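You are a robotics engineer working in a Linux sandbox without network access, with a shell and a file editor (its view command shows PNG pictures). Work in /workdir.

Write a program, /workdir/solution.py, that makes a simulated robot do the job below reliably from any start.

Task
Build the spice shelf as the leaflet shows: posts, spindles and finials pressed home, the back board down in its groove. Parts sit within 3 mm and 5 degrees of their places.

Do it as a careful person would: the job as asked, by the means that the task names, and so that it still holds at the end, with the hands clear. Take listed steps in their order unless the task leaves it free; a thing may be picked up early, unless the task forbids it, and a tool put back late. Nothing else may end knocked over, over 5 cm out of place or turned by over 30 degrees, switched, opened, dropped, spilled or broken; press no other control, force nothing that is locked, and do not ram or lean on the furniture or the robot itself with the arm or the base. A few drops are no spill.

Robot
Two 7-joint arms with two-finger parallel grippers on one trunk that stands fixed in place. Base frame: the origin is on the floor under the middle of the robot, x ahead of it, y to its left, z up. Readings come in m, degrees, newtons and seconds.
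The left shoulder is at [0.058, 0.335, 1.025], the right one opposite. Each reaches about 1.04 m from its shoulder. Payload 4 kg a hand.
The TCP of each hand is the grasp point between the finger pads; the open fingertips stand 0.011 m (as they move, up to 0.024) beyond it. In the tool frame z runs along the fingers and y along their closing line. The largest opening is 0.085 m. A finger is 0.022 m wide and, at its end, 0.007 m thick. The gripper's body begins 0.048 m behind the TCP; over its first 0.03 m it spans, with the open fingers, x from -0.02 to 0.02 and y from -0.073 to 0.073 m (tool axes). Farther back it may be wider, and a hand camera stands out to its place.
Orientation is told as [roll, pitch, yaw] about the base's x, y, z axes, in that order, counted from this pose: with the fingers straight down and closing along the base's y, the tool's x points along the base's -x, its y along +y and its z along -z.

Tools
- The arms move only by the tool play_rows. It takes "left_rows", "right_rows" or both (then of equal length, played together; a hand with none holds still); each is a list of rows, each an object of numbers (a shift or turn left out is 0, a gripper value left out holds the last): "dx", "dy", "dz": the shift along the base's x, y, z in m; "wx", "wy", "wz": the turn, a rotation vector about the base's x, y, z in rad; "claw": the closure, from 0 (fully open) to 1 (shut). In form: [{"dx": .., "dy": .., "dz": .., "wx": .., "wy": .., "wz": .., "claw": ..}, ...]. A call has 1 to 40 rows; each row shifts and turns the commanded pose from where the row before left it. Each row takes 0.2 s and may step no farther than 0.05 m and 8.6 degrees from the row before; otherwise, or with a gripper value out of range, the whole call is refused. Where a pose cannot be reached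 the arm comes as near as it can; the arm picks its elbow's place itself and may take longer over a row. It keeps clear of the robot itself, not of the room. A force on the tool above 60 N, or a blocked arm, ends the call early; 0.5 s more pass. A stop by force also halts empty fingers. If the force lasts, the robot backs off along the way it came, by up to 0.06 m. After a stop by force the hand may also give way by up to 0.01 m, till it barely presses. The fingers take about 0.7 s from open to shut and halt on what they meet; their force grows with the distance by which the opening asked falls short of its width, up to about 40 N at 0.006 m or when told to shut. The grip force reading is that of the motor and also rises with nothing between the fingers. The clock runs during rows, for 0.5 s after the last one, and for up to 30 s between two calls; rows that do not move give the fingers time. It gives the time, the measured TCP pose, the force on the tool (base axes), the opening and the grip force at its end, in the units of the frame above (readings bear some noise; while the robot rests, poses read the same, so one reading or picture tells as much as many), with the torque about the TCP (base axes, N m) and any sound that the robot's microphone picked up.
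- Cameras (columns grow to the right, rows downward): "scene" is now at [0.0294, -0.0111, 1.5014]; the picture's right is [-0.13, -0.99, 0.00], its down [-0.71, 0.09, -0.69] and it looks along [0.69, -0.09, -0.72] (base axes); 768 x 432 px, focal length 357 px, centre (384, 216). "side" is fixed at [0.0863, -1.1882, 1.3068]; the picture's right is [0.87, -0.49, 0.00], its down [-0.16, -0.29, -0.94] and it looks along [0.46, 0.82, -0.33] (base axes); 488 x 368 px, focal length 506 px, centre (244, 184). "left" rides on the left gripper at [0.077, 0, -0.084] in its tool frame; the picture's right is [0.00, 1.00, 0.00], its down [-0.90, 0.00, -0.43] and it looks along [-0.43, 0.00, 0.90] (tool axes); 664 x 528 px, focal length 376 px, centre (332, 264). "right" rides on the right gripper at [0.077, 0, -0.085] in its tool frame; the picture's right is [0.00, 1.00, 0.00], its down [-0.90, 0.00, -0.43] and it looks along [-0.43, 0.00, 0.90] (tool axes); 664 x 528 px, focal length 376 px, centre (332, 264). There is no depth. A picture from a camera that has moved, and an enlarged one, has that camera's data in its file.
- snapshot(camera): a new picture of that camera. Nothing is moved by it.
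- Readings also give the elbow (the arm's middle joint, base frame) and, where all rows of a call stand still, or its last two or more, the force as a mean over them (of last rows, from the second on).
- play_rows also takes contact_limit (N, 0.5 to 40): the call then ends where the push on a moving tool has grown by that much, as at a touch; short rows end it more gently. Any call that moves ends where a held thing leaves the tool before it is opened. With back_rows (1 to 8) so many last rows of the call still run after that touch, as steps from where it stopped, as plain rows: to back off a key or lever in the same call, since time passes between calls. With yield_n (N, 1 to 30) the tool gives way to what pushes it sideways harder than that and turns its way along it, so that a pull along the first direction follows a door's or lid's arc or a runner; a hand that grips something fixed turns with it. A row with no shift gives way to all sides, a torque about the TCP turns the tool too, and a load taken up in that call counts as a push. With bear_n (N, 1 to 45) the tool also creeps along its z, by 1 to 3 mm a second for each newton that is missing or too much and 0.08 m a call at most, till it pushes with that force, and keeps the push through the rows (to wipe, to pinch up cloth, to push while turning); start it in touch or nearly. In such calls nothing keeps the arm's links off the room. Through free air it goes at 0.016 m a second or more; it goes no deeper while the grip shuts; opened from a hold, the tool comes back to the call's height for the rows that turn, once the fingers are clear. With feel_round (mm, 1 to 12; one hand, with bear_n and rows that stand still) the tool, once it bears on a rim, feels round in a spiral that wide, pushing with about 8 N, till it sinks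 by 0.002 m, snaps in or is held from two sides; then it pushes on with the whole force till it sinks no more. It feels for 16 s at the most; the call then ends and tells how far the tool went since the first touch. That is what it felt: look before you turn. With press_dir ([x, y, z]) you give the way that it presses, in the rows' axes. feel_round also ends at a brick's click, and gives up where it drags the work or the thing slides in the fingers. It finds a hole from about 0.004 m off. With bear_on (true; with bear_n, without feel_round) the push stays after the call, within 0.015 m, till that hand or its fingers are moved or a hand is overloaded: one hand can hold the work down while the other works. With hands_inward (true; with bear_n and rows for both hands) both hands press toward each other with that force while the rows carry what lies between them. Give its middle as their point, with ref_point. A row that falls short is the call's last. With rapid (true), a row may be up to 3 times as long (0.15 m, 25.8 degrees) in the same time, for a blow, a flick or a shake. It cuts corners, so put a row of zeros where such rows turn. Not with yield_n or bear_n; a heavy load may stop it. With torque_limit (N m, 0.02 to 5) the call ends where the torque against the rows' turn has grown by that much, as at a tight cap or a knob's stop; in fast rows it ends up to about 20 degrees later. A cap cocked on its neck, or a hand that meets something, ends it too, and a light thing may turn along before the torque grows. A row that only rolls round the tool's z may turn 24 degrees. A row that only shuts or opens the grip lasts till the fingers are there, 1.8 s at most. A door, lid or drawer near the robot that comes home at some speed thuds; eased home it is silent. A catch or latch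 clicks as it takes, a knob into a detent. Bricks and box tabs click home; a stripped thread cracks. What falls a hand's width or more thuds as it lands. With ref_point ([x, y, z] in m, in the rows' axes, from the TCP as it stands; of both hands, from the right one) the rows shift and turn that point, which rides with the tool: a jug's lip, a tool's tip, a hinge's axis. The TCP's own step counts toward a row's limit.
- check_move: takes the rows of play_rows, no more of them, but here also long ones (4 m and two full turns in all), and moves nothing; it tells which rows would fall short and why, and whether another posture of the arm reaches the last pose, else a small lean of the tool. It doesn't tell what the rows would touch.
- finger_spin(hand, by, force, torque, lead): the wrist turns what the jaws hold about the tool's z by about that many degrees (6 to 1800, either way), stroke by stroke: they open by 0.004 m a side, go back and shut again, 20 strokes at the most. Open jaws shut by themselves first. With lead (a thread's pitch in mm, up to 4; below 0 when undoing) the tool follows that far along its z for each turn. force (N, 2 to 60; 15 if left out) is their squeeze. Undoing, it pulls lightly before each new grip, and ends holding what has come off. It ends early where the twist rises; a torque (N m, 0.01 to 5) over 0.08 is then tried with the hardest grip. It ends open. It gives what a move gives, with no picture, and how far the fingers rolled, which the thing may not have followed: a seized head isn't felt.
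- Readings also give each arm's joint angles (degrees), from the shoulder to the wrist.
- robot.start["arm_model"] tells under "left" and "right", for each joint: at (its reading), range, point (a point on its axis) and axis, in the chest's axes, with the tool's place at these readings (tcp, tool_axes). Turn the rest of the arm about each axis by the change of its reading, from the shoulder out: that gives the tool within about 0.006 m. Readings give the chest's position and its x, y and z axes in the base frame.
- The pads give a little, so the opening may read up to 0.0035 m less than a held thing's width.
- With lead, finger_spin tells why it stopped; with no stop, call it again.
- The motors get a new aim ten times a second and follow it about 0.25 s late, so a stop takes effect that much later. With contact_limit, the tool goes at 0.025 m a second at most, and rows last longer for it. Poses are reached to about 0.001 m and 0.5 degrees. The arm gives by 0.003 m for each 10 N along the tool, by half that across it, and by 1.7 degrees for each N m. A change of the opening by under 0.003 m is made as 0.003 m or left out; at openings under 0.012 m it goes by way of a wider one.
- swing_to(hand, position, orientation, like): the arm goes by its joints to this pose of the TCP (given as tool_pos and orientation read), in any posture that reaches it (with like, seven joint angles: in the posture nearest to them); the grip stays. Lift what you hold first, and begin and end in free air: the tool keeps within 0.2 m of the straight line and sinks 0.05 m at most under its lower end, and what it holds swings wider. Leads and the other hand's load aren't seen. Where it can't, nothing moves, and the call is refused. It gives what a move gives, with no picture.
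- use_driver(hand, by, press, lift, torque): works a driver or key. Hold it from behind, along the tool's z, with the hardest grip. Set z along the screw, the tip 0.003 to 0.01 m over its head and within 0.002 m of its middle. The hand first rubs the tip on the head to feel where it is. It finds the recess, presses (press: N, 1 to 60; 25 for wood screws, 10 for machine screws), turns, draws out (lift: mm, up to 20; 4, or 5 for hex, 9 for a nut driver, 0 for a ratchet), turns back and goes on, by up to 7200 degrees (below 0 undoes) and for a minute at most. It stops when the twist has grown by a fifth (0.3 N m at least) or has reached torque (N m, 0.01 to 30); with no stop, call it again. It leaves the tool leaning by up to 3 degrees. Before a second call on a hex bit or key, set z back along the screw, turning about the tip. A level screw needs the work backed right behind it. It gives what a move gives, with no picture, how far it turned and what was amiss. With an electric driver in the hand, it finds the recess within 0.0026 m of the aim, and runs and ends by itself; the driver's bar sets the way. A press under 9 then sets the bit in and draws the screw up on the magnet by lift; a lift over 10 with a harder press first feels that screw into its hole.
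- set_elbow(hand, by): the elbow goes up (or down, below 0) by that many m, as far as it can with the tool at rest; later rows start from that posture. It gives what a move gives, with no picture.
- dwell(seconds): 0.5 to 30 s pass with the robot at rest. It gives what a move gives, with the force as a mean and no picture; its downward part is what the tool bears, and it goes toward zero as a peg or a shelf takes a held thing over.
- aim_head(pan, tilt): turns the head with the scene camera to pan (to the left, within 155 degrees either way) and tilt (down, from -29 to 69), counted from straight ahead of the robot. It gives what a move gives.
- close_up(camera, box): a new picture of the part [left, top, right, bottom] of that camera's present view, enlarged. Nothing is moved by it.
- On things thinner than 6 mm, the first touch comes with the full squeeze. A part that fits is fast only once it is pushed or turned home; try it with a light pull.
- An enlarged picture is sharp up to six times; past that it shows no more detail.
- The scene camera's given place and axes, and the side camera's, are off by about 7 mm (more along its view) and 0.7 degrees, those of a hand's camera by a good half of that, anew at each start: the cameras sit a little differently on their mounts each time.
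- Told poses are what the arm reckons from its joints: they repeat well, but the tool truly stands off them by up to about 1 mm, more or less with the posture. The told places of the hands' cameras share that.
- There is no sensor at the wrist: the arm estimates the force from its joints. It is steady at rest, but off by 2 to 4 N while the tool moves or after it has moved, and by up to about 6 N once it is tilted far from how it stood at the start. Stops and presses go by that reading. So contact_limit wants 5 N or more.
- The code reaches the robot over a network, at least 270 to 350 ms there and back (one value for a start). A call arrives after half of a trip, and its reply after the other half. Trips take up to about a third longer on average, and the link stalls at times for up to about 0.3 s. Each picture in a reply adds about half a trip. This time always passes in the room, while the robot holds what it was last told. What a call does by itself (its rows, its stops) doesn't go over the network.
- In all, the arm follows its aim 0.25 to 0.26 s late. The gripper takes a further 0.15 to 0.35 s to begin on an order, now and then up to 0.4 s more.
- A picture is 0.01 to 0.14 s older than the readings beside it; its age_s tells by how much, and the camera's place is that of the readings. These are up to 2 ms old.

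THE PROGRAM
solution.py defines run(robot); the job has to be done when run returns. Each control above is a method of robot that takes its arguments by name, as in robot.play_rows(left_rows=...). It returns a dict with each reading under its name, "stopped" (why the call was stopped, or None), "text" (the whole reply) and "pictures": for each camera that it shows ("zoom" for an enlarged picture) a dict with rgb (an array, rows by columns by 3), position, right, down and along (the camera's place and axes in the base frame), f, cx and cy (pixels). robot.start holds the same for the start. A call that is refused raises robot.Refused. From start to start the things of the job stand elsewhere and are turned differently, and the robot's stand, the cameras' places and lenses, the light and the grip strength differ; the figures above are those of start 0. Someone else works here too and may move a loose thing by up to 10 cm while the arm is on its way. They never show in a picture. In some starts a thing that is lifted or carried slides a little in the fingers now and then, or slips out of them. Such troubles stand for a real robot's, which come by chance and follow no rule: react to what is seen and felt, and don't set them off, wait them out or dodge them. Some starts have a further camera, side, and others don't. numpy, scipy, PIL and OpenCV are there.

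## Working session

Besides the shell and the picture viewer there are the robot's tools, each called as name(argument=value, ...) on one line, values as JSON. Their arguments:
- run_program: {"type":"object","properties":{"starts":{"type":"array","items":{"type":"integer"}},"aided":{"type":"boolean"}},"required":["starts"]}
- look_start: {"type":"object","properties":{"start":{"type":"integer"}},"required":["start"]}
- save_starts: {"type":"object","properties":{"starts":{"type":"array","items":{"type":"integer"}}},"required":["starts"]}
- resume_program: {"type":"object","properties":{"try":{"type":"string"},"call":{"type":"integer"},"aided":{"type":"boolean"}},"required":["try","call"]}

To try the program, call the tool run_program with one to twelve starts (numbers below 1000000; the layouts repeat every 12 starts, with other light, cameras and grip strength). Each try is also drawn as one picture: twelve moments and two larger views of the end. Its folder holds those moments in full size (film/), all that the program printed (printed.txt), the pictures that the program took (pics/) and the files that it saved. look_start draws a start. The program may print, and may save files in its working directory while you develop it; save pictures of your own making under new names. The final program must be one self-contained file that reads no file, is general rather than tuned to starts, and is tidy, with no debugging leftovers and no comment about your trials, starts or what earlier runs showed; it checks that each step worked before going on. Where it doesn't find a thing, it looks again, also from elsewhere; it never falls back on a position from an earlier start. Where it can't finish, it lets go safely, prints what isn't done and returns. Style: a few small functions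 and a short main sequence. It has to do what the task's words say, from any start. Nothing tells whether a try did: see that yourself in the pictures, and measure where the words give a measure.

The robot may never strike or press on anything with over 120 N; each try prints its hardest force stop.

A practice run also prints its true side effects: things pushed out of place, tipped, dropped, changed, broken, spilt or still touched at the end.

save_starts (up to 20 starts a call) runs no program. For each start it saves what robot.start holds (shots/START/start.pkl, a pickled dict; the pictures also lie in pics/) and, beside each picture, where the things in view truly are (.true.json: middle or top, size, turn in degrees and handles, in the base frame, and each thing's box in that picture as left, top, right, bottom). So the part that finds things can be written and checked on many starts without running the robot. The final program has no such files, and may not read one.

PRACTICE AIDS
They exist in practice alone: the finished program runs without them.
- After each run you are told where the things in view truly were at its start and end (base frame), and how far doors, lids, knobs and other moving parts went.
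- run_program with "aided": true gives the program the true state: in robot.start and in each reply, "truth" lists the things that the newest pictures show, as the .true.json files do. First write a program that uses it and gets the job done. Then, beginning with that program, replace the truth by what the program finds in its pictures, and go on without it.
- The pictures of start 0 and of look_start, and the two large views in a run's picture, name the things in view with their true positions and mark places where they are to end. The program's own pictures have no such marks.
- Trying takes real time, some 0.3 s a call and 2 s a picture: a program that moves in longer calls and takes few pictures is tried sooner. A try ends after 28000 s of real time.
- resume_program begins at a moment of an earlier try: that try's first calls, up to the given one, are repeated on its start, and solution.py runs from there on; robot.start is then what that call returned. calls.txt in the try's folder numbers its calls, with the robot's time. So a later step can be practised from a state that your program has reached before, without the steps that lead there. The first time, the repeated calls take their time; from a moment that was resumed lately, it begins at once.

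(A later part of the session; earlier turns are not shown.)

View /tmp/m0.png

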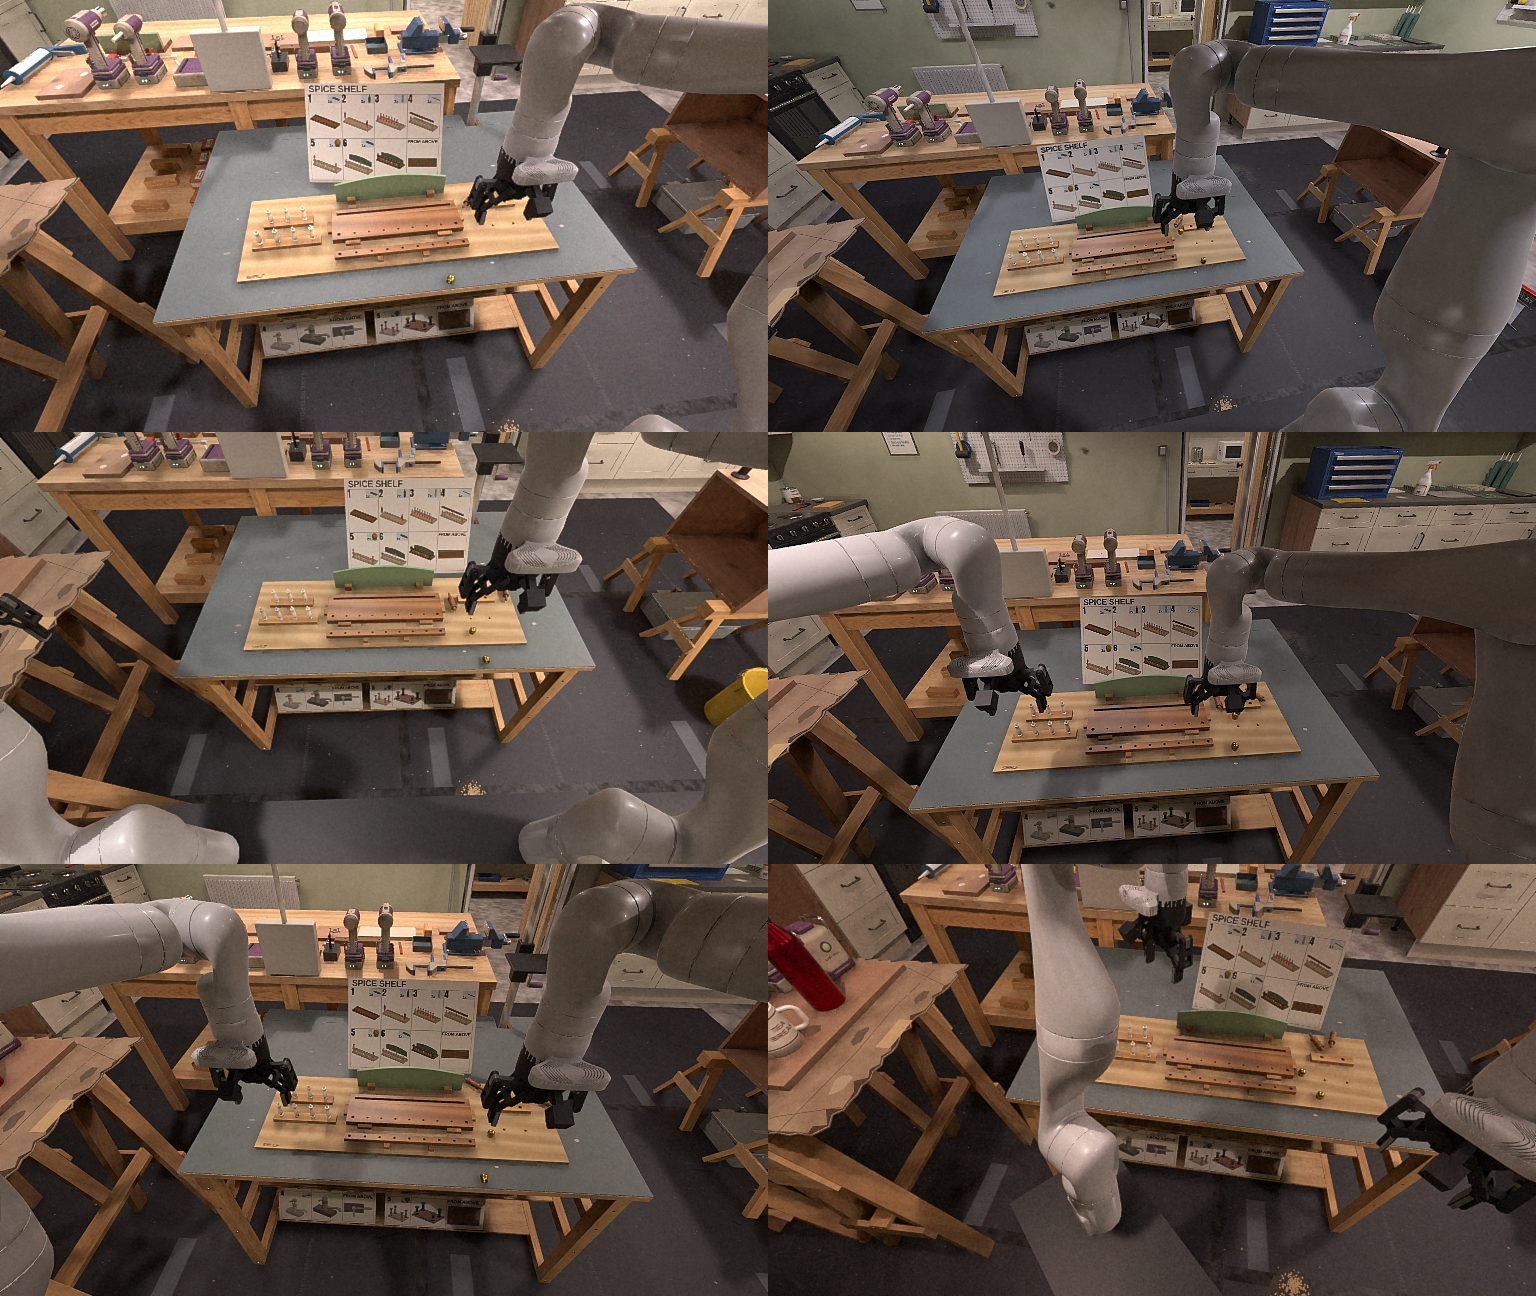

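View /tmp/m1.png

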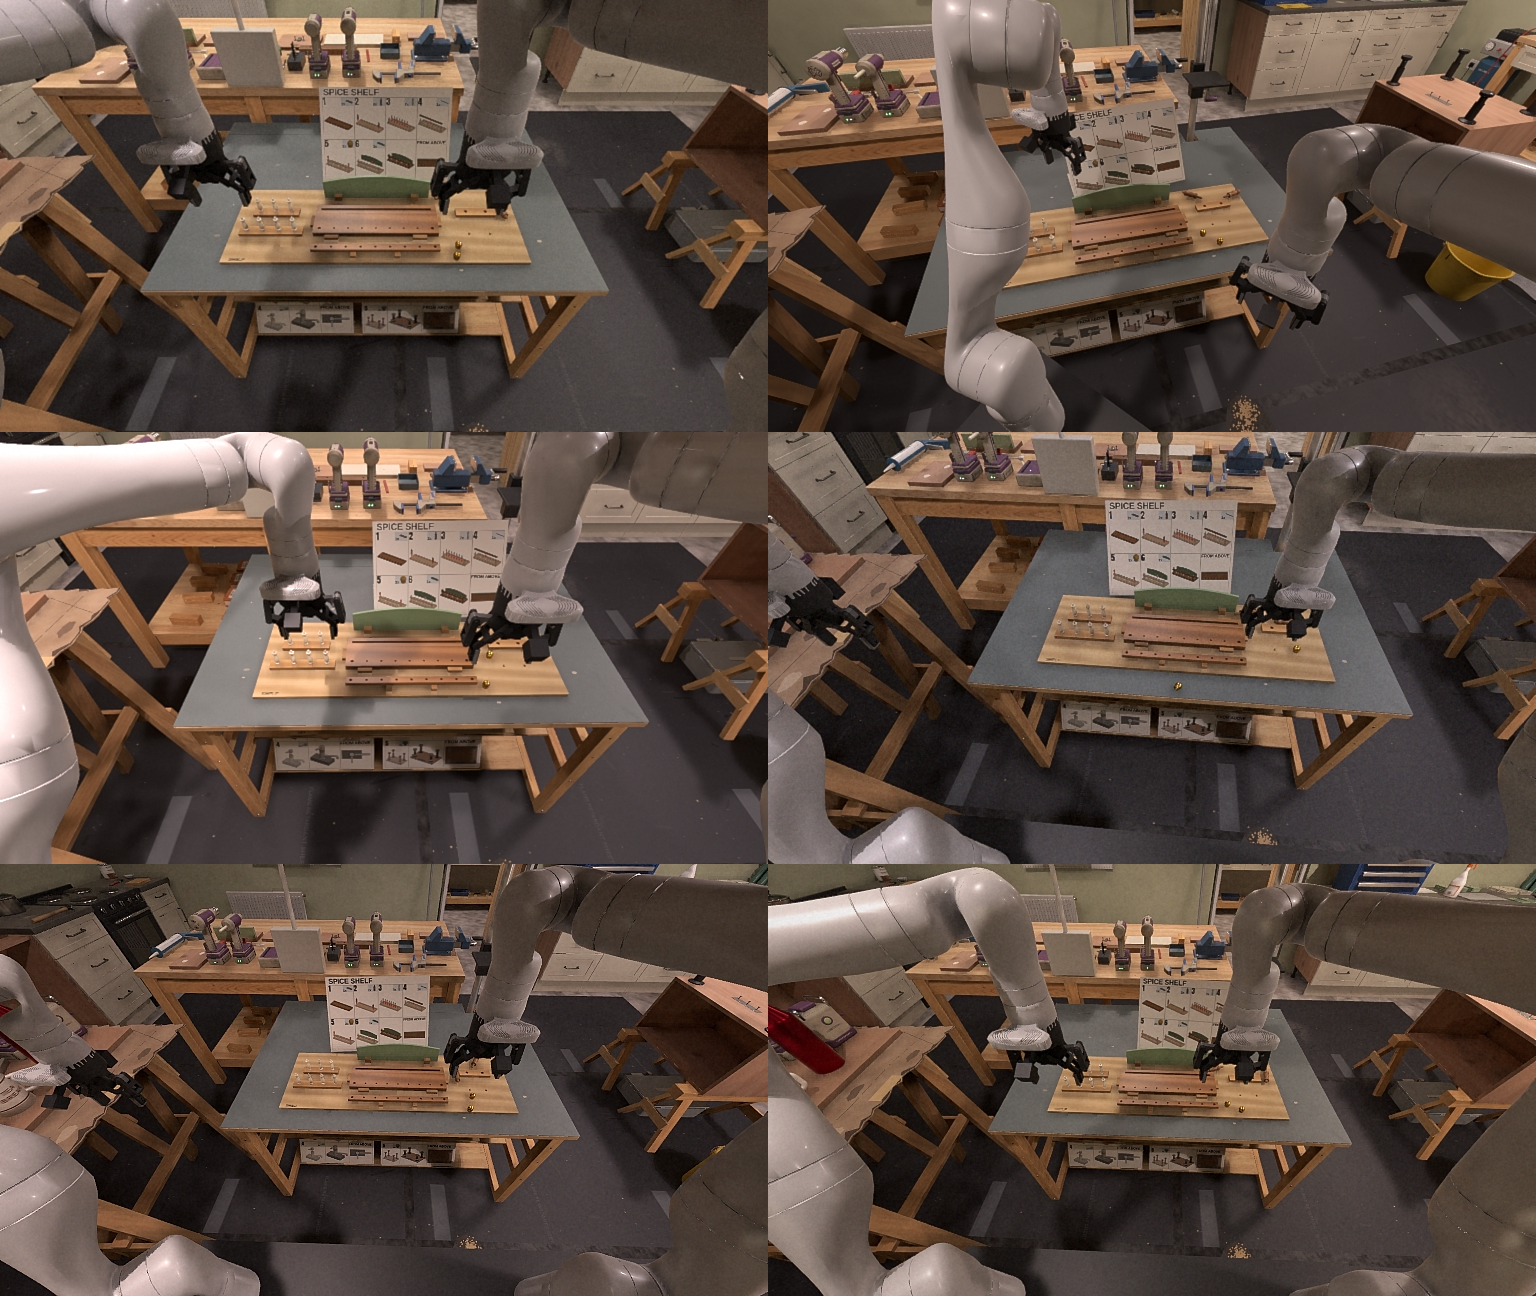

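```bash
cd /workdir; cat > solution.py <<'EOF'
import numpy as np
def run(robot):
    r=robot.close_up(camera="scene", box=[300,75,450,185])
    print(r['text'])
    print({k:v for k,v in r['pictures']['zoom'].items() if k!='rgb'}, r['pictures']['zoom']['rgb'].shape)
    for b in ([304,90,378,138],[372,90,446,138],[304,135,378,183],[372,135,446,183]):
        r=robot.close_up(camera="scene", box=b)
    r=robot.close_up(camera="scene", box=[320,165,480,270])
    r=robot.close_up(camera="scene", box=[240,195,340,260])
    r=robot.close_up(camera="right", box=[140,330,340,480])
    r=robot.close_up(camera="right", box=[330,180,440,265])
    print({k:v for k,v in r['pictures']['zoom'].items() if k!='rgb'}, r['pictures']['zoom']['rgb'].shape)
    r=robot.close_up(camera="right", box=[290,270,480,450])
    r=robot.play_rows(right_rows=[{"dx":0.03}]*3)
    print(r['text'], r.keys(), list(r['pictures']))
    r=robot.check_move(right_rows=[{"dx":0.3},{"dx":0.3},{"dz":-0.2}])
    print(r)
    r=robot.dwell(seconds=1)
    print(r)
EOF
```

```text
(no output)
```

run_program(starts=[0], aided=true)

```text
start 0: the program ran to its end; ended at 8 s after 13 calls; force stops 0; side effects: none; picture: runs/002_start0/film.png
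truly, at the start (base frame, m): gallery rail middle [0.605, -0.13, 0.77], turned -90.0 degrees; arched back board middle [0.825, -0.13, 0.796], turned -90.0 degrees; turned spindle middle [0.675, 0.24, 0.786], turned -90.0 degrees; turned spindle middle [0.675, 0.194, 0.786], turned -90.0 degrees; turned spindle middle [0.675, 0.148, 0.786], turned -90.0 degrees; turned spindle middle [0.675, 0.102, 0.786], turned -90.0 degrees; turned spindle middle [0.75, 0.217, 0.786], turned -90.0 degrees; turned spindle middle [0.75, 0.171, 0.786], turned -90.0 degrees; turned spindle middle [0.75, 0.125, 0.786], turned -90.0 degrees; corner post middle [0.77, -0.358, 0.762], turned 177.0 degrees; brass finial middle [0.685, -0.37, 0.763], turned -143.0 degrees; corner post middle [0.825, -0.482, 0.762], turned -111.0 degrees; brass finial middle [0.511, -0.237, 0.75], turned 35.0 degrees; lettered mug middle [0.44, 0.895, 0.978], turned -38.0 degrees; water bottle middle [0.581, 0.914, 1.046], turned 20.0 degrees; water bottle cap middle [0.581, 0.914, 1.168], turned 20.0 degrees
truly, at the end (base frame, m): gallery rail middle [0.605, -0.13, 0.77], turned -90.0 degrees; arched back board middle [0.825, -0.13, 0.796], turned -90.0 degrees; turned spindle middle [0.675, 0.24, 0.786], turned -90.0 degrees; turned spindle middle [0.675, 0.194, 0.786], turned -90.0 degrees; turned spindle middle [0.675, 0.148, 0.786], turned -90.0 degrees; turned spindle middle [0.675, 0.102, 0.786], turned -90.0 degrees; turned spindle middle [0.75, 0.217, 0.786], turned -90.0 degrees; turned spindle middle [0.75, 0.171, 0.786], turned -90.0 degrees; turned spindle middle [0.75, 0.125, 0.786], turned -90.0 degrees; corner post middle [0.77, -0.358, 0.762], turned 177.0 degrees; brass finial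 middle [0.685, -0.37, 0.763], turned -143.0 degrees; corner post middle [0.825, -0.482, 0.762], turned -111.0 degrees; brass finial middle [0.511, -0.237, 0.75], turned 35.0 degrees; lettered mug middle [0.44, 0.895, 0.978], turned -38.0 degrees; water bottle middle [0.581, 0.914, 1.046], turned 20.0 degrees; oak shelf board middle [0.715, -0.13, 0.761], turned -90.0 degrees
99], 'chest position': [-0.0001, -0.0001, 1.0248], 'chest axes': [[1.0, 0.0, 0.0], [0.0, 1.0, 0.0], [0.0, 0.0, 1.0]], 'head pan, tilt': [-7.4, 46.1], 'truth': [{'name': 'gallery rail', 'centre': [0.605, -0.13, 0.77], 'size': [0.352, 0.02, 0.012], 'yaw': -90.0, 'tilt': 0, 'foot_top_z': [0.764, 0.776]}, {'name': 'arched back board', 'centre': [0.825, -0.13, 0.796], 'size': [0.33, 0.008, 0.088], 'yaw': -90.0, 'tilt': 0, 'foot_top_z': [0.752, 0.84]}, {'name': 'turned spindle', 'centre': [0.675, 0.24, 0.786], 'size': [0.013, 0.013, 0.063], 'yaw': -90.0, 'tilt': 0, 'foot_top_z': [0.755, 0.818]}, {'name': 'turned spindle', 'centre': [0.675, 0.194, 0.786], 'size': [0.013, 0.013, 0.063], 'yaw': -90.0, 'tilt': 0, 'foot_top_z': [0.755, 0.818]}, {'name': 'turned spindle', 'centre': [0.675, 0.148, 0.786], 'size': [0.013, 0.013, 0.063], 'yaw': -90.0, 'tilt': 0, 'foot_top_z': [0.755, 0.818]}, {'name': 'turned spindle', 'centre': [0.675, 0.102, 0.786], 'size': [0.013, 0.013, 0.063], 'yaw': -90.0, 'tilt': 0, 'foot_top_z': [0.755, 0.818]}, {'name': 'turned spindle', 'centre': [0.75, 0.217, 0.786], 'size': [0.013, 0.013, 0.063], 'yaw': -90.0, 'tilt': 0, 'foot_top_z': [0.755, 0.818]}, {'name': 'turned spindle', 'centre': [0.75, 0.171, 0.786], 'size': [0.013, 0.013, 0.063], 'yaw': -90.0, 'tilt': 0, 'foot_top_z': [0.755, 0.818]}, {'name': 'turned spindle', 'centre': [0.75, 0.125, 0.786], 'size': [0.013, 0.013, 0.063], 'yaw':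 -90.0, 'tilt': 0, 'foot_top_z': [0.755, 0.818]}, {'name': 'corner post', 'centre': [0.77, -0.358, 0.762], 'size': [0.02, 0.02, 0.076], 'yaw': 177.0, 'tilt': 90, 'foot_top_z': [0.752, 0.772]}, {'name': 'brass finial', 'centre': [0.685, -0.37, 0.763], 'size': [0.02, 0.02, 0.022], 'yaw': -143.0, 'tilt': 0, 'foot_top_z': [0.752, 0.774]}, {'name': 'corner post', 'centre': [0.825, -0.482, 0.762], 'size': [0.02, 0.02, 0.076], 'yaw': -111.0, 'tilt': 90, 'foot_top_z': [0.752, 0.772]}, {'name': 'brass finial', 'centre': [0.511, -0.237, 0.75], 'size': [0.02, 0.02, 0.022], 'yaw': 35.0, 'tilt': 94, 'foot_top_z': [0.736, 0.763]}, {'name': 'lettered mug', 'centre': [0.44, 0.895, 0.978], 'size': [0.115, 0.08, 0.097], 'yaw': -38.0, 'tilt': 0, 'foot_top_z': [0.929, 1.026]}, {'name': 'water bottle', 'centre': [0.581, 0.914, 1.046], 'size': [0.073, 0.073, 0.233], 'yaw': 20.0, 'tilt': 0, 'foot_top_z': [0.929, 1.162]}, {'name': 'oak shelf board', 'centre': [0.715, -0.13, 0.761], 'size': [0.36, 0.11, 0.018], 'yaw': -90.0, 'tilt': 0, 'foot_top_z': [0.752, 0.77]}], 'pictures': {}}
```

```bash
cd /workdir; ls -R runs/002_start0; cat runs/002_start0/calls.txt; cut -c1-900 runs/002_start0/printed.txt | head -80
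```

```text
runs/002_start0:
calls.txt
film
film.png
pics
printed.txt
solution.py

runs/002_start0/film:
00_0s.png
01_0s.png
02_0s.png
03_6s.png
04_6s.png
05_6s.png
06_6s.png
07_6s.png
08_6s.png
09_8s.png
10_8s.png
11_8s.png

runs/002_start0/pics:
000_left.json
000_left.png
000_right.json
000_right.png
000_scene.json
000_scene.png
000_side.json
000_side.png
001_zoom.json
001_zoom.png
002_zoom.json
002_zoom.png
003_zoom.json
003_zoom.png
004_zoom.json
004_zoom.png
005_zoom.json
005_zoom.png
006_zoom.json
006_zoom.png
007_zoom.json
007_zoom.png
008_zoom.json
008_zoom.png
009_zoom.json
009_zoom.png
010_zoom.json
010_zoom.png
1 0.2 s close_up
2 0.6 s close_up
3 1.0 s close_up
4 1.4 s close_up
5 1.9 s close_up
6 2.3 s close_up
7 2.7 s close_up
8 3.1 s close_up
9 3.5 s close_up
10 4.0 s close_up
11 5.6 s play_rows
12 5.9 s check_move
13 7.7 s dwell
3.93 times; it has an f, cx and cy of its own
{'position': array([ 0.0294, -0.0111,  1.5014]), 'right': array([-0.1289, -0.9917,  0.    ]), 'down': array([-0.7142,  0.0928, -0.6938]), 'along': array([ 0.688 , -0.0894, -0.7202]), 'f': 1401.6, 'cx': 419.3, 'cy': 553.7, 'age_s': 0.048} (432, 768, 3)
{'position': array([ 0.3837, -0.2899,  1.1062]), 'right': array([7.e-04, 1.e+00, 7.e-04]), 'down': array([ 0.9023, -0.001 ,  0.4311]), 'along': array([ 4.311e-01,  3.000e-04, -9.023e-01]), 'f': 2266.7, 'cx': 12.1, 'cy': 514.5, 'age_s': 0.049} (528, 664, 3)
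clock: 5.6
left_tool_pos: [0.4376, 0.6155, 1.0468]
left_orientation: [0.0, 0.0, 0.1]
left_ft_force: [0.3, -0.4, -0.3]
left_torque: [0.11, 0.08, 0.0]
left_grip_width: 0.0851
left_grasp_force: 0.0
left_joint angles: [-21.8, 23.5, 24.0, 78.0, -9.5, 80.4, -134.5]
left_elbow: [0.216, 0.399, 1.4099]
right_tool_pos: [0.5506, -0.2892, 1.0214]
right_orientation: [0.0, 0.1, 0.0]
right_ft_force: [0.7, -1.0, -0.3]
right_torque: [0.11, 0.09, -0.07]
right_grip_width: 0.0851
right_grasp_force: 0.1
right_joint angles: [-30.9, 46.3, -77.1, 75.2, 44.7, 91.2, 140.5]
right_elbow: [0.312, -0.4931, 1.3201]
right joints allow a turn about the tool's z of: [360.0, -50.0]
chest position: [-0.0001, -0.0001, 1.0248]
chest axes: [[1.0, 0.0001, 0.0], [-0.0001, 1.0, 0.0], [0.0, 0.0, 1.0]]
head pan, tilt: [-7.4, 46.1] dict_keys(['stopped', 'text', 'clock', 'left_tool_pos', 'left_orientation', 'left_ft_force', 'left_torque', 'left_grip_width', 'left_grasp_force', 'left_joint angles', 'left_elbow', 'right_tool_pos', 'right_orientation', 'right_ft_force', 'right_torque', 'right_grip_width', 'right_grasp_force', 'right_joint angles', 'right_elbow', "right joints allow a turn about the tool's z of", 'chest position', 'chest axes', 'head pan, tilt', 'truth', 'pictures']) []
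{'stopped': None, 'text': 'right hand would fall short: row 1, 2, 3 (row 1: joint 4, 7 at its end (1 is at the shoulder); short by 0.121 m and 0.0 degrees; no clear posture reaches the last pose from here)', 'right hand would fall short': 'row 1, 2, 3 (row 1: joint 4, 7 at its end (1 is at the shoulder); short by 0.121 m and 0.0 degrees; no clear posture reaches the last pose from here)', 'truth': [{'name': 'gallery rail', 'centre': [0.605, -0.13, 0.77], 'size': [0.352, 0.02, 0.012], 'yaw': -90.0, 'tilt': 0, 'foot_top_z': [0.764, 0.776]}, {'name': 'arched back board', 'centre': [0.825, -0.13, 0.796], 'size': [0.33, 0.008, 0.088], 'yaw': -90.0, 'tilt': 0, 'foot_top_z': [0.752, 0.84]}, {'name': 'turned spindle', 'centre': [0.675, 0.24, 0.786], 'size': [0.013, 0.013, 0.063], 'yaw': -90.0, 'tilt': 0, 'foot_top_z': [0.755, 0.818]}, {'name': 'turned spindle', 'centre': [0.675, 0.194, 0.786], '
{'stopped': None, 'text': 'clock: 7.7\nleft_tool_pos: [0.4377, 0.6155, 1.0467]\nleft_orientation: [0.0, 0.0, 0.1]\nleft_ft_force: [0.4, -0.4, -0.3]\nleft_mean force: [0.38, -0.45, -0.26]\nleft_torque: [0.09, 0.12, 0.02]\nleft_grip_width: 0.0851\nleft_grasp_force: 0.0\nleft_joint angles: [-21.8, 23.5, 24.0, 78.0, -9.5, 80.4, -134.5]\nleft_elbow: [0.2159, 0.3992, 1.4091]\nright_tool_pos: [0.5503, -0.2892, 1.0216]\nright_orientation: [0.0, 0.0, 0.0]\nright_ft_force: [0.6, -0.9, -0.2]\nright_mean force: [0.59, -0.91, -0.21]\nright_torque: [0.11, 0.09, -0.07]\nright_grip_width: 0.0851\nright_grasp_force: 0.0\nright_joint angles: [-31.0, 46.2, -77.1, 75.4, 44.7, 91.1, 140.4]\nright_elbow: [0.311, -0.4931, 1.3199]\nchest position: [-0.0001, -0.0001, 1.0248]\nchest axes: [[1.0, 0.0, 0.0], [0.0, 1.0, 0.0], [0.0, 0.0, 1.0]]\nhead pan, tilt: [-7.4, 46.1]', 'clock': 7.7, 'left_tool_pos': [0.4377, 0.
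```

```bash
cd /workdir; cat > mont.py <<'EOF'
import sys
from PIL import Image, ImageDraw
def mont(files,out,cols=2,scale=1.0):
    ims=[Image.open(f).convert('RGB') for f in files]
    ims=[i.resize((int(i.width*scale),int(i.height*scale)),Image.LANCZOS) for i in ims]
    w=max(i.width for i in ims);h=max(i.height for i in ims)
    rows=(len(ims)+cols-1)//cols
    W=Image.new('RGB',(w*cols,h*rows))
    for j,i in enumerate(ims):
        ImageDraw.Draw(i).text((4,2),files[j].split('/')[-1],fill=(255,255,0))
        W.paste(i,((j%cols)*w,(j//cols)*h))
    W.save(out)
if __name__=='__main__':
    mont(sys.argv[4:],sys.argv[1],int(sys.argv[2]),float(sys.argv[3]))
EOF
P=runs/002_start0/pics; python3 mont.py /tmp/a.png 2 1 $P/00[2345]_zoom.png;  python3 mont.py /tmp/b.png 2 1 $P/00[6789]_zoom.png $P/010_zoom.png $P/001_zoom.png
```

```text
(no output)
```

View /tmp/a.png

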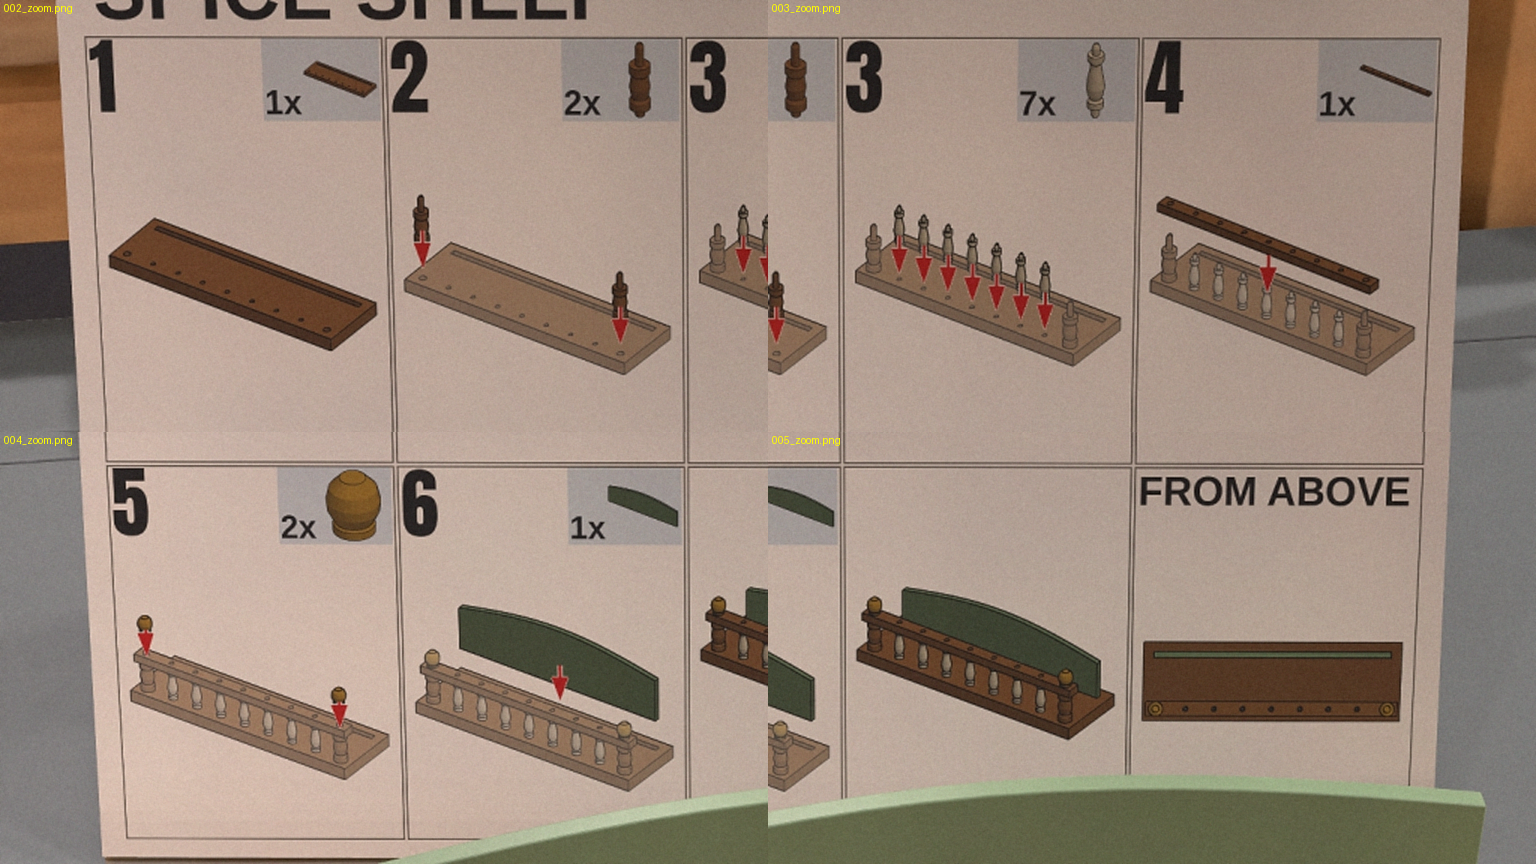

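View /tmp/b.png

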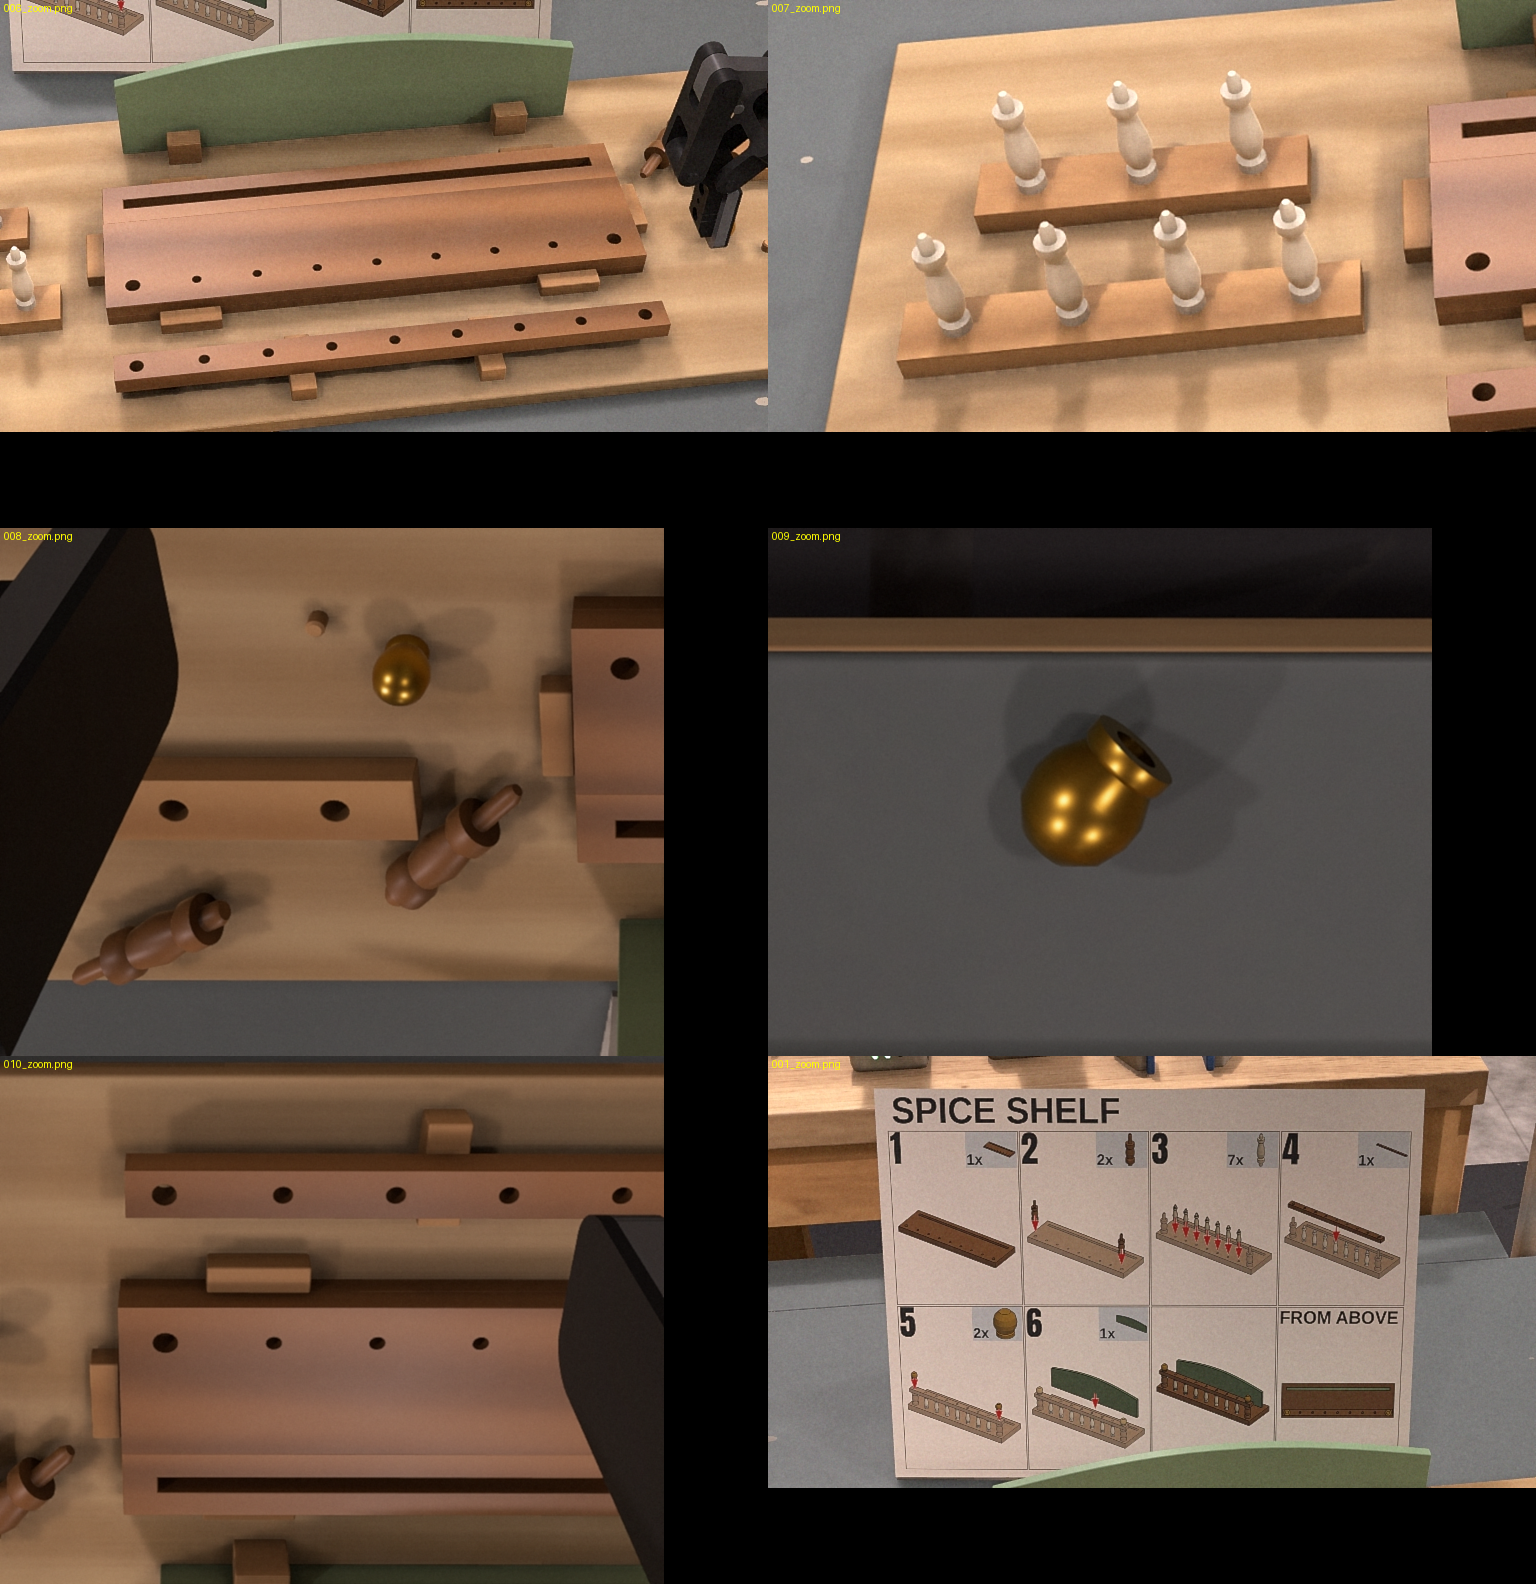

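save_starts(starts=[12,13,17,19,24,29,100,101,1000,1001,54321,999999])

```text
shots/12: start.pkl, pics/000_scene.true.json, pics/000_right.true.json, pics/000_left.true.json, pics/000_side.true.json
shots/13: start.pkl, pics/000_scene.true.json, pics/000_right.true.json, pics/000_left.true.json, pics/000_side.true.json
shots/17: start.pkl, pics/000_scene.true.json, pics/000_right.true.json, pics/000_left.true.json, pics/000_side.true.json
shots/19: start.pkl, pics/000_scene.true.json, pics/000_right.true.json, pics/000_left.true.json, pics/000_side.true.json
shots/24: start.pkl, pics/000_scene.true.json, pics/000_right.true.json, pics/000_left.true.json, pics/000_side.true.json
shots/29: start.pkl, pics/000_scene.true.json, pics/000_right.true.json, pics/000_left.true.json, pics/000_side.true.json
shots/100: start.pkl, pics/000_scene.true.json, pics/000_right.true.json, pics/000_left.true.json, pics/000_side.true.json
shots/101: start.pkl, pics/000_scene.true.json, pics/000_right.true.json, pics/000_left.true.json, pics/000_side.true.json
shots/1000: start.pkl, pics/000_scene.true.json, pics/000_right.true.json, pics/000_left.true.json, pics/000_side.true.json
shots/1001: start.pkl, pics/000_scene.true.json, pics/000_right.true.json, pics/000_left.true.json, pics/000_side.true.json
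shots/54321: start.pkl, pics/000_scene.true.json, pics/000_right.true.json, pics/000_left.true.json, pics/000_side.true.json
shots/999999: start.pkl, pics/000_scene.true.json, pics/000_right.true.json, pics/000_left.true.json, pics/000_side.true.json
```

look_start(start=5)

```text
clock: 0.0
left_tool_pos: [0.3946, 0.5597, 1.0926]
left_orientation: [0.0, 0.0, 0.1]
left_ft_force: [0.0, 0.0, 0.0]
left_torque: [0.0, 0.0, 0.0]
left_grip_width: 0.0851
left_grasp_force: 0.0
left_joint angles: [-13.4, 13.2, 27.8, 84.0, -6.1, 84.3, -139.0]
left_elbow: [0.1548, 0.3588, 1.434]
right_tool_pos: [0.3764, 0.0088, 1.0955]
right_orientation: [0.1, 0.0, -0.1]
right_ft_force: [0.0, 0.0, 0.0]
right_torque: [0.0, 0.0, 0.0]
right_grip_width: 0.0851
right_grasp_force: 0.0
right_joint angles: [49.6, 20.7, 4.4, 71.8, -1.6, 87.5, 134.5]
right_elbow: [0.1609, -0.2201, 1.4181]
chest position: [-0.0002, 0.0001, 1.0247]
chest axes: [[1.0, -0.0002, 0.0], [0.0002, 1.0, 0.0], [0.0, 0.0, 1.0]]
head pan, tilt: [52.4, 50.6]
pictures: runs/004_start5/pics/000_scene.png, runs/004_start5/pics/000_right.png, runs/004_start5/pics/000_left.png, runs/004_start5/pics/000_side.png
```

```bash
cd /workdir; python3 -c "
import pickle,json,glob
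for i in [12, 13, 17, 19, 24, 29, 100, 101, 1000, 1001, 54321, 999999]:
    s=pickle.load(open(f'shots/{i}/start.pkl','rb'))
    print('=== start',i,i%12, list(s['pictures']), s['left_tool_pos'], s['right_tool_pos'], s['head pan, tilt'],  s['pictures']['scene']['f'], s['pictures']['right']['f'], s['pictures']['right']['rgb'].shape)
    t=json.load(open(f'shots/{i}/pics/000_scene.true.json'))
    for th in t['things']:
        if th['name'] in ('corner post','brass finial','gallery rail') or 'leaflet' in th['name']: print('  ',th['name'],th['centre'],th['yaw'],th['tilt'])
"; P=runs/004_start5/pics; python3 mont.py /tmp/a.png 2 1 $P/000_*.png; grep -h -o '"name": "spice shelf leaflet"[^}]*' shots/*/pics/*.true.json | sort | uniq; grep -h -o '"name": "[^"]*"' shots/*/pics/*.true.json | sort | uniq -c
```

```text
=== start 12 0 ['scene', 'right', 'left', 'side'] [0.4383, 0.616, 1.0488] [0.448, -0.3073, 1.0594] [-7.3, 45.9] 312.4 375.5 (528, 664, 3)
   gallery rail [0.605, -0.13, 0.77] -90.0 0
   corner post [0.77, -0.358, 0.762] 177.0 90
   brass finial [0.685, -0.37, 0.763] -143.0 0
   corner post [0.825, -0.482, 0.762] -111.0 90
   brass finial [0.511, -0.237, 0.75] 35.0 94
=== start 13 1 ['scene', 'right', 'left', 'side'] [0.4888, 0.236, 1.0274] [0.5196, -0.1593, 1.0349] [0.3, 46.9] 328.6 375.5 (528, 664, 3)
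   gallery rail [0.605, -0.03, 0.77] -90.0 0
   corner post [0.788, -0.261, 0.762] -67.0 90
   brass finial [0.58, -0.295, 0.763] -64.0 0
   corner post [0.831, -0.405, 0.762] 158.0 90
   brass finial [0.73, -0.253, 0.763] 152.0 0
=== start 17 5 ['scene', 'right', 'left', 'side'] [0.3924, 0.5378, 1.1019] [0.3745, 0.0357, 1.0026] [37.8, 45.2] 355.2 375.5 (528, 664, 3)
   gallery rail [0.52, 0.407, 0.77] -45.0 0
   corner post [0.856, 0.369, 0.762] 122.0 90
   brass finial [0.692, 0.235, 0.763] 135.0 0
   corner post [0.905, 0.345, 0.762] -153.0 90
   brass finial [0.718, 0.315, 0.763] 54.0 0
=== start 19 7 ['scene', 'right', 'left', 'side'] [0.4102, 0.5822, 1.0264] [0.3753, 0.0313, 1.016] [39.5, 46.0] 346.7 375.5 (528, 664, 3)
   gallery rail [0.52, 0.406, 0.77] -45.0 0
   corner post [0.845, 0.38, 0.762] -149.0 90
   brass finial [0.695, 0.269, 0.763] 133.0 0
   corner post [0.926, 0.263, 0.762] -149.0 90
   brass finial [0.691, 0.21, 0.763] -1.0 0
=== start 24 0 ['scene', 'right', 'left', 'side'] [0.4383, 0.6155, 0.9929] [0.478, -0.2587, 1.0496] [-1.6, 50.1] 302.3 375.5 (528, 664, 3)
   gallery rail [0.605, -0.13, 0.77] -90.0 0
   corner post [0.77, -0.358, 0.762] 177.0 90
   brass finial [0.685, -0.37, 0.763] -143.0 0
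   corner post [0.825, -0.482, 0.762] -111.0 90
   brass finial [0.511, -0.237, 0.75] 35.0 94
=== start 29 5 ['scene', 'right', 'left', 'side'] [0.2086, 0.7818, 1.0139] [0.3763, 0.0083, 0.992] [44.0, 40.9] 328.6 375.5 (528, 664, 3)
   gallery rail [0.52, 0.406, 0.77] -45.0 0
   corner post [0.856, 0.369, 0.762] 122.0 90
   brass finial [0.692, 0.235, 0.763] 135.0 0
   corner post [0.905, 0.345, 0.762] -154.0 90
   brass finial [0.718, 0.315, 0.763] 54.0 0
=== start 100 4 ['scene', 'right', 'left', 'side'] [0.5014, 0.2095, 1.0584] [0.4153, -0.1972, 1.0948] [-6.6, 48.0] 270.2 375.5 (528, 664, 3)
   gallery rail [0.605, -0.03, 0.77] -90.0 0
   corner post [0.842, -0.239, 0.762] 142.0 90
   brass finial [0.514, -0.22, 0.75] 90.0 94
   corner post [0.785, -0.429, 0.762] 4.0 90
   brass finial [0.646, -0.257, 0.763] 108.0 0
=== start 101 5 ['scene', 'right', 'left', 'side'] [0.4837, 0.5765, 1.029] [0.3756, 0.0087, 1.0628] [38.5, 44.7] 305.0 375.5 (528, 664, 3)
   gallery rail [0.52, 0.406, 0.77] -45.0 0
   corner post [0.856, 0.369, 0.762] 122.0 90
   brass finial [0.692, 0.235, 0.763] 135.0 0
   corner post [0.905, 0.345, 0.762] -154.0 90
   brass finial [0.718, 0.315, 0.763] 54.0 0
   spice shelf leaflet [0.876, 0.624, 0.873] -52.0 0
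=== start 1000 4 ['scene', 'right', 'left', 'side'] [0.4953, 0.2241, 1.0011] [0.4094, -0.2088, 1.0792] [0.0, 48.7] 279.3 375.5 (528, 664, 3)
   gallery rail [0.605, -0.03, 0.77] -90.0 0
   corner post [0.842, -0.239, 0.762] 142.0 90
   brass finial [0.514, -0.22, 0.75] 90.0 94
   corner post [0.785, -0.429, 0.762] 4.0 90
   brass finial [0.646, -0.257, 0.763] 108.0 0
=== start 1001 5 ['scene', 'right', 'left', 'side'] [0.4541, 0.5155, 1.0373] [0.3741, 0.0352, 1.0224] [37.1, 39.8] 257.6 375.5 (528, 664, 3)
   gallery rail [0.52, 0.406, 0.77] -45.0 0
   corner post [0.856, 0.369, 0.762] 122.0 90
   brass finial [0.692, 0.235, 0.763] 135.0 0
   corner post [0.905, 0.345, 0.762] -154.0 90
   brass finial [0.718, 0.315, 0.763] 54.0 0
=== start 54321 9 ['scene', 'right', 'left', 'side'] [0.3151, 0.5681, 1.0914] [0.4204, -0.1862, 1.0692] [2.9, 49.1] 265.7 375.5 (528, 664, 3)
   gallery rail [0.605, -0.03, 0.77] -90.0 0
   corner post [0.815, -0.225, 0.762] 169.0 90
   brass finial [0.521, -0.019, 0.75] -111.0 94
   corner post [0.782, -0.35, 0.762] -146.0 90
   brass finial [0.67, -0.36, 0.763] -90.0 0
=== start 999999 3 ['scene', 'right', 'left', 'side'] [0.4845, 0.2465, 1.0412] [0.4255, -0.1752, 1.0891] [-2.8, 46.2] 266.5 375.5 (528, 664, 3)
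   gallery rail [0.605, -0.03, 0.77] -90.0 0
   corner post [0.773, -0.259, 0.762] 31.0 90
   brass finial [0.592, -0.266, 0.763] -162.0 0
   corner post [0.788, -0.389, 0.762] 91.0 90
   brass finial [0.703, -0.298, 0.763] 18.0 0
"name": "spice shelf leaflet", "centre": [0.828, 0.658, 0.873], "size": [0.42, 0.193, 0.265], "yaw": -38.0, "tilt": 0, "foot_top_z": [0.74, 1.005]
"name": "spice shelf leaflet", "centre": [0.828, 0.658, 0.873], "size": [0.42, 0.193, 0.265], "yaw": -38.0, "tilt": 0, "foot_top_z": [0.74, 1.005], "box": [243, 281, 589, 528]
"name": "spice shelf leaflet", "centre": [0.828, 0.658, 0.873], "size": [0.42, 0.193, 0.265], "yaw": -38.0, "tilt": 0, "foot_top_z": [0.74, 1.005], "box": [297, 98, 417, 197]
"name": "spice shelf leaflet", "centre": [0.828, 0.658, 0.873], "size": [0.42, 0.193, 0.265], "yaw": -38.0, "tilt": 0, "foot_top_z": [0.74, 1.005], "box": [327, 73, 488, 254]
"name": "spice shelf leaflet", "centre": [0.876, 0.624, 0.873], "size": [0.42, 0.193, 0.265], "yaw": -52.0, "tilt": 0, "foot_top_z": [0.74, 1.005], "box": [213, 328, 512, 528]
"name": "spice shelf leaflet", "centre": [0.876, 0.624, 0.873], "size": [0.42, 0.193, 0.265], "yaw": -52.0, "tilt": 0, "foot_top_z": [0.74, 1.005], "box": [306, 121, 452, 254]
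"name": "spice shelf leaflet", "centre": [0.876, 0.624, 0.873], "size": [0.42, 0.193, 0.265], "yaw": -52.0, "tilt": 0, "foot_top_z": [0.74, 1.005], "box": [353, 109, 466, 190]
"name": "spice shelf leaflet", "centre": [0.876, 0.624, 0.873], "size": [0.42, 0.193, 0.265], "yaw": -52.0, "tilt": 0, "foot_top_z": [0.74, 1.005], "box": [625, 476, 664, 509]
     96 "name": "arched back board"
    192 "name": "brass finial"
    192 "name": "corner post"
     96 "name": "gallery rail"
     20 "name": "lettered mug"
     56 "name": "oak shelf board"
     48 "name": "shelf kit board"
      8 "name": "spice shelf leaflet"
    672 "name": "turned spindle"
      8 "name": "water bottle cap"
     16 "name": "water bottle"
```

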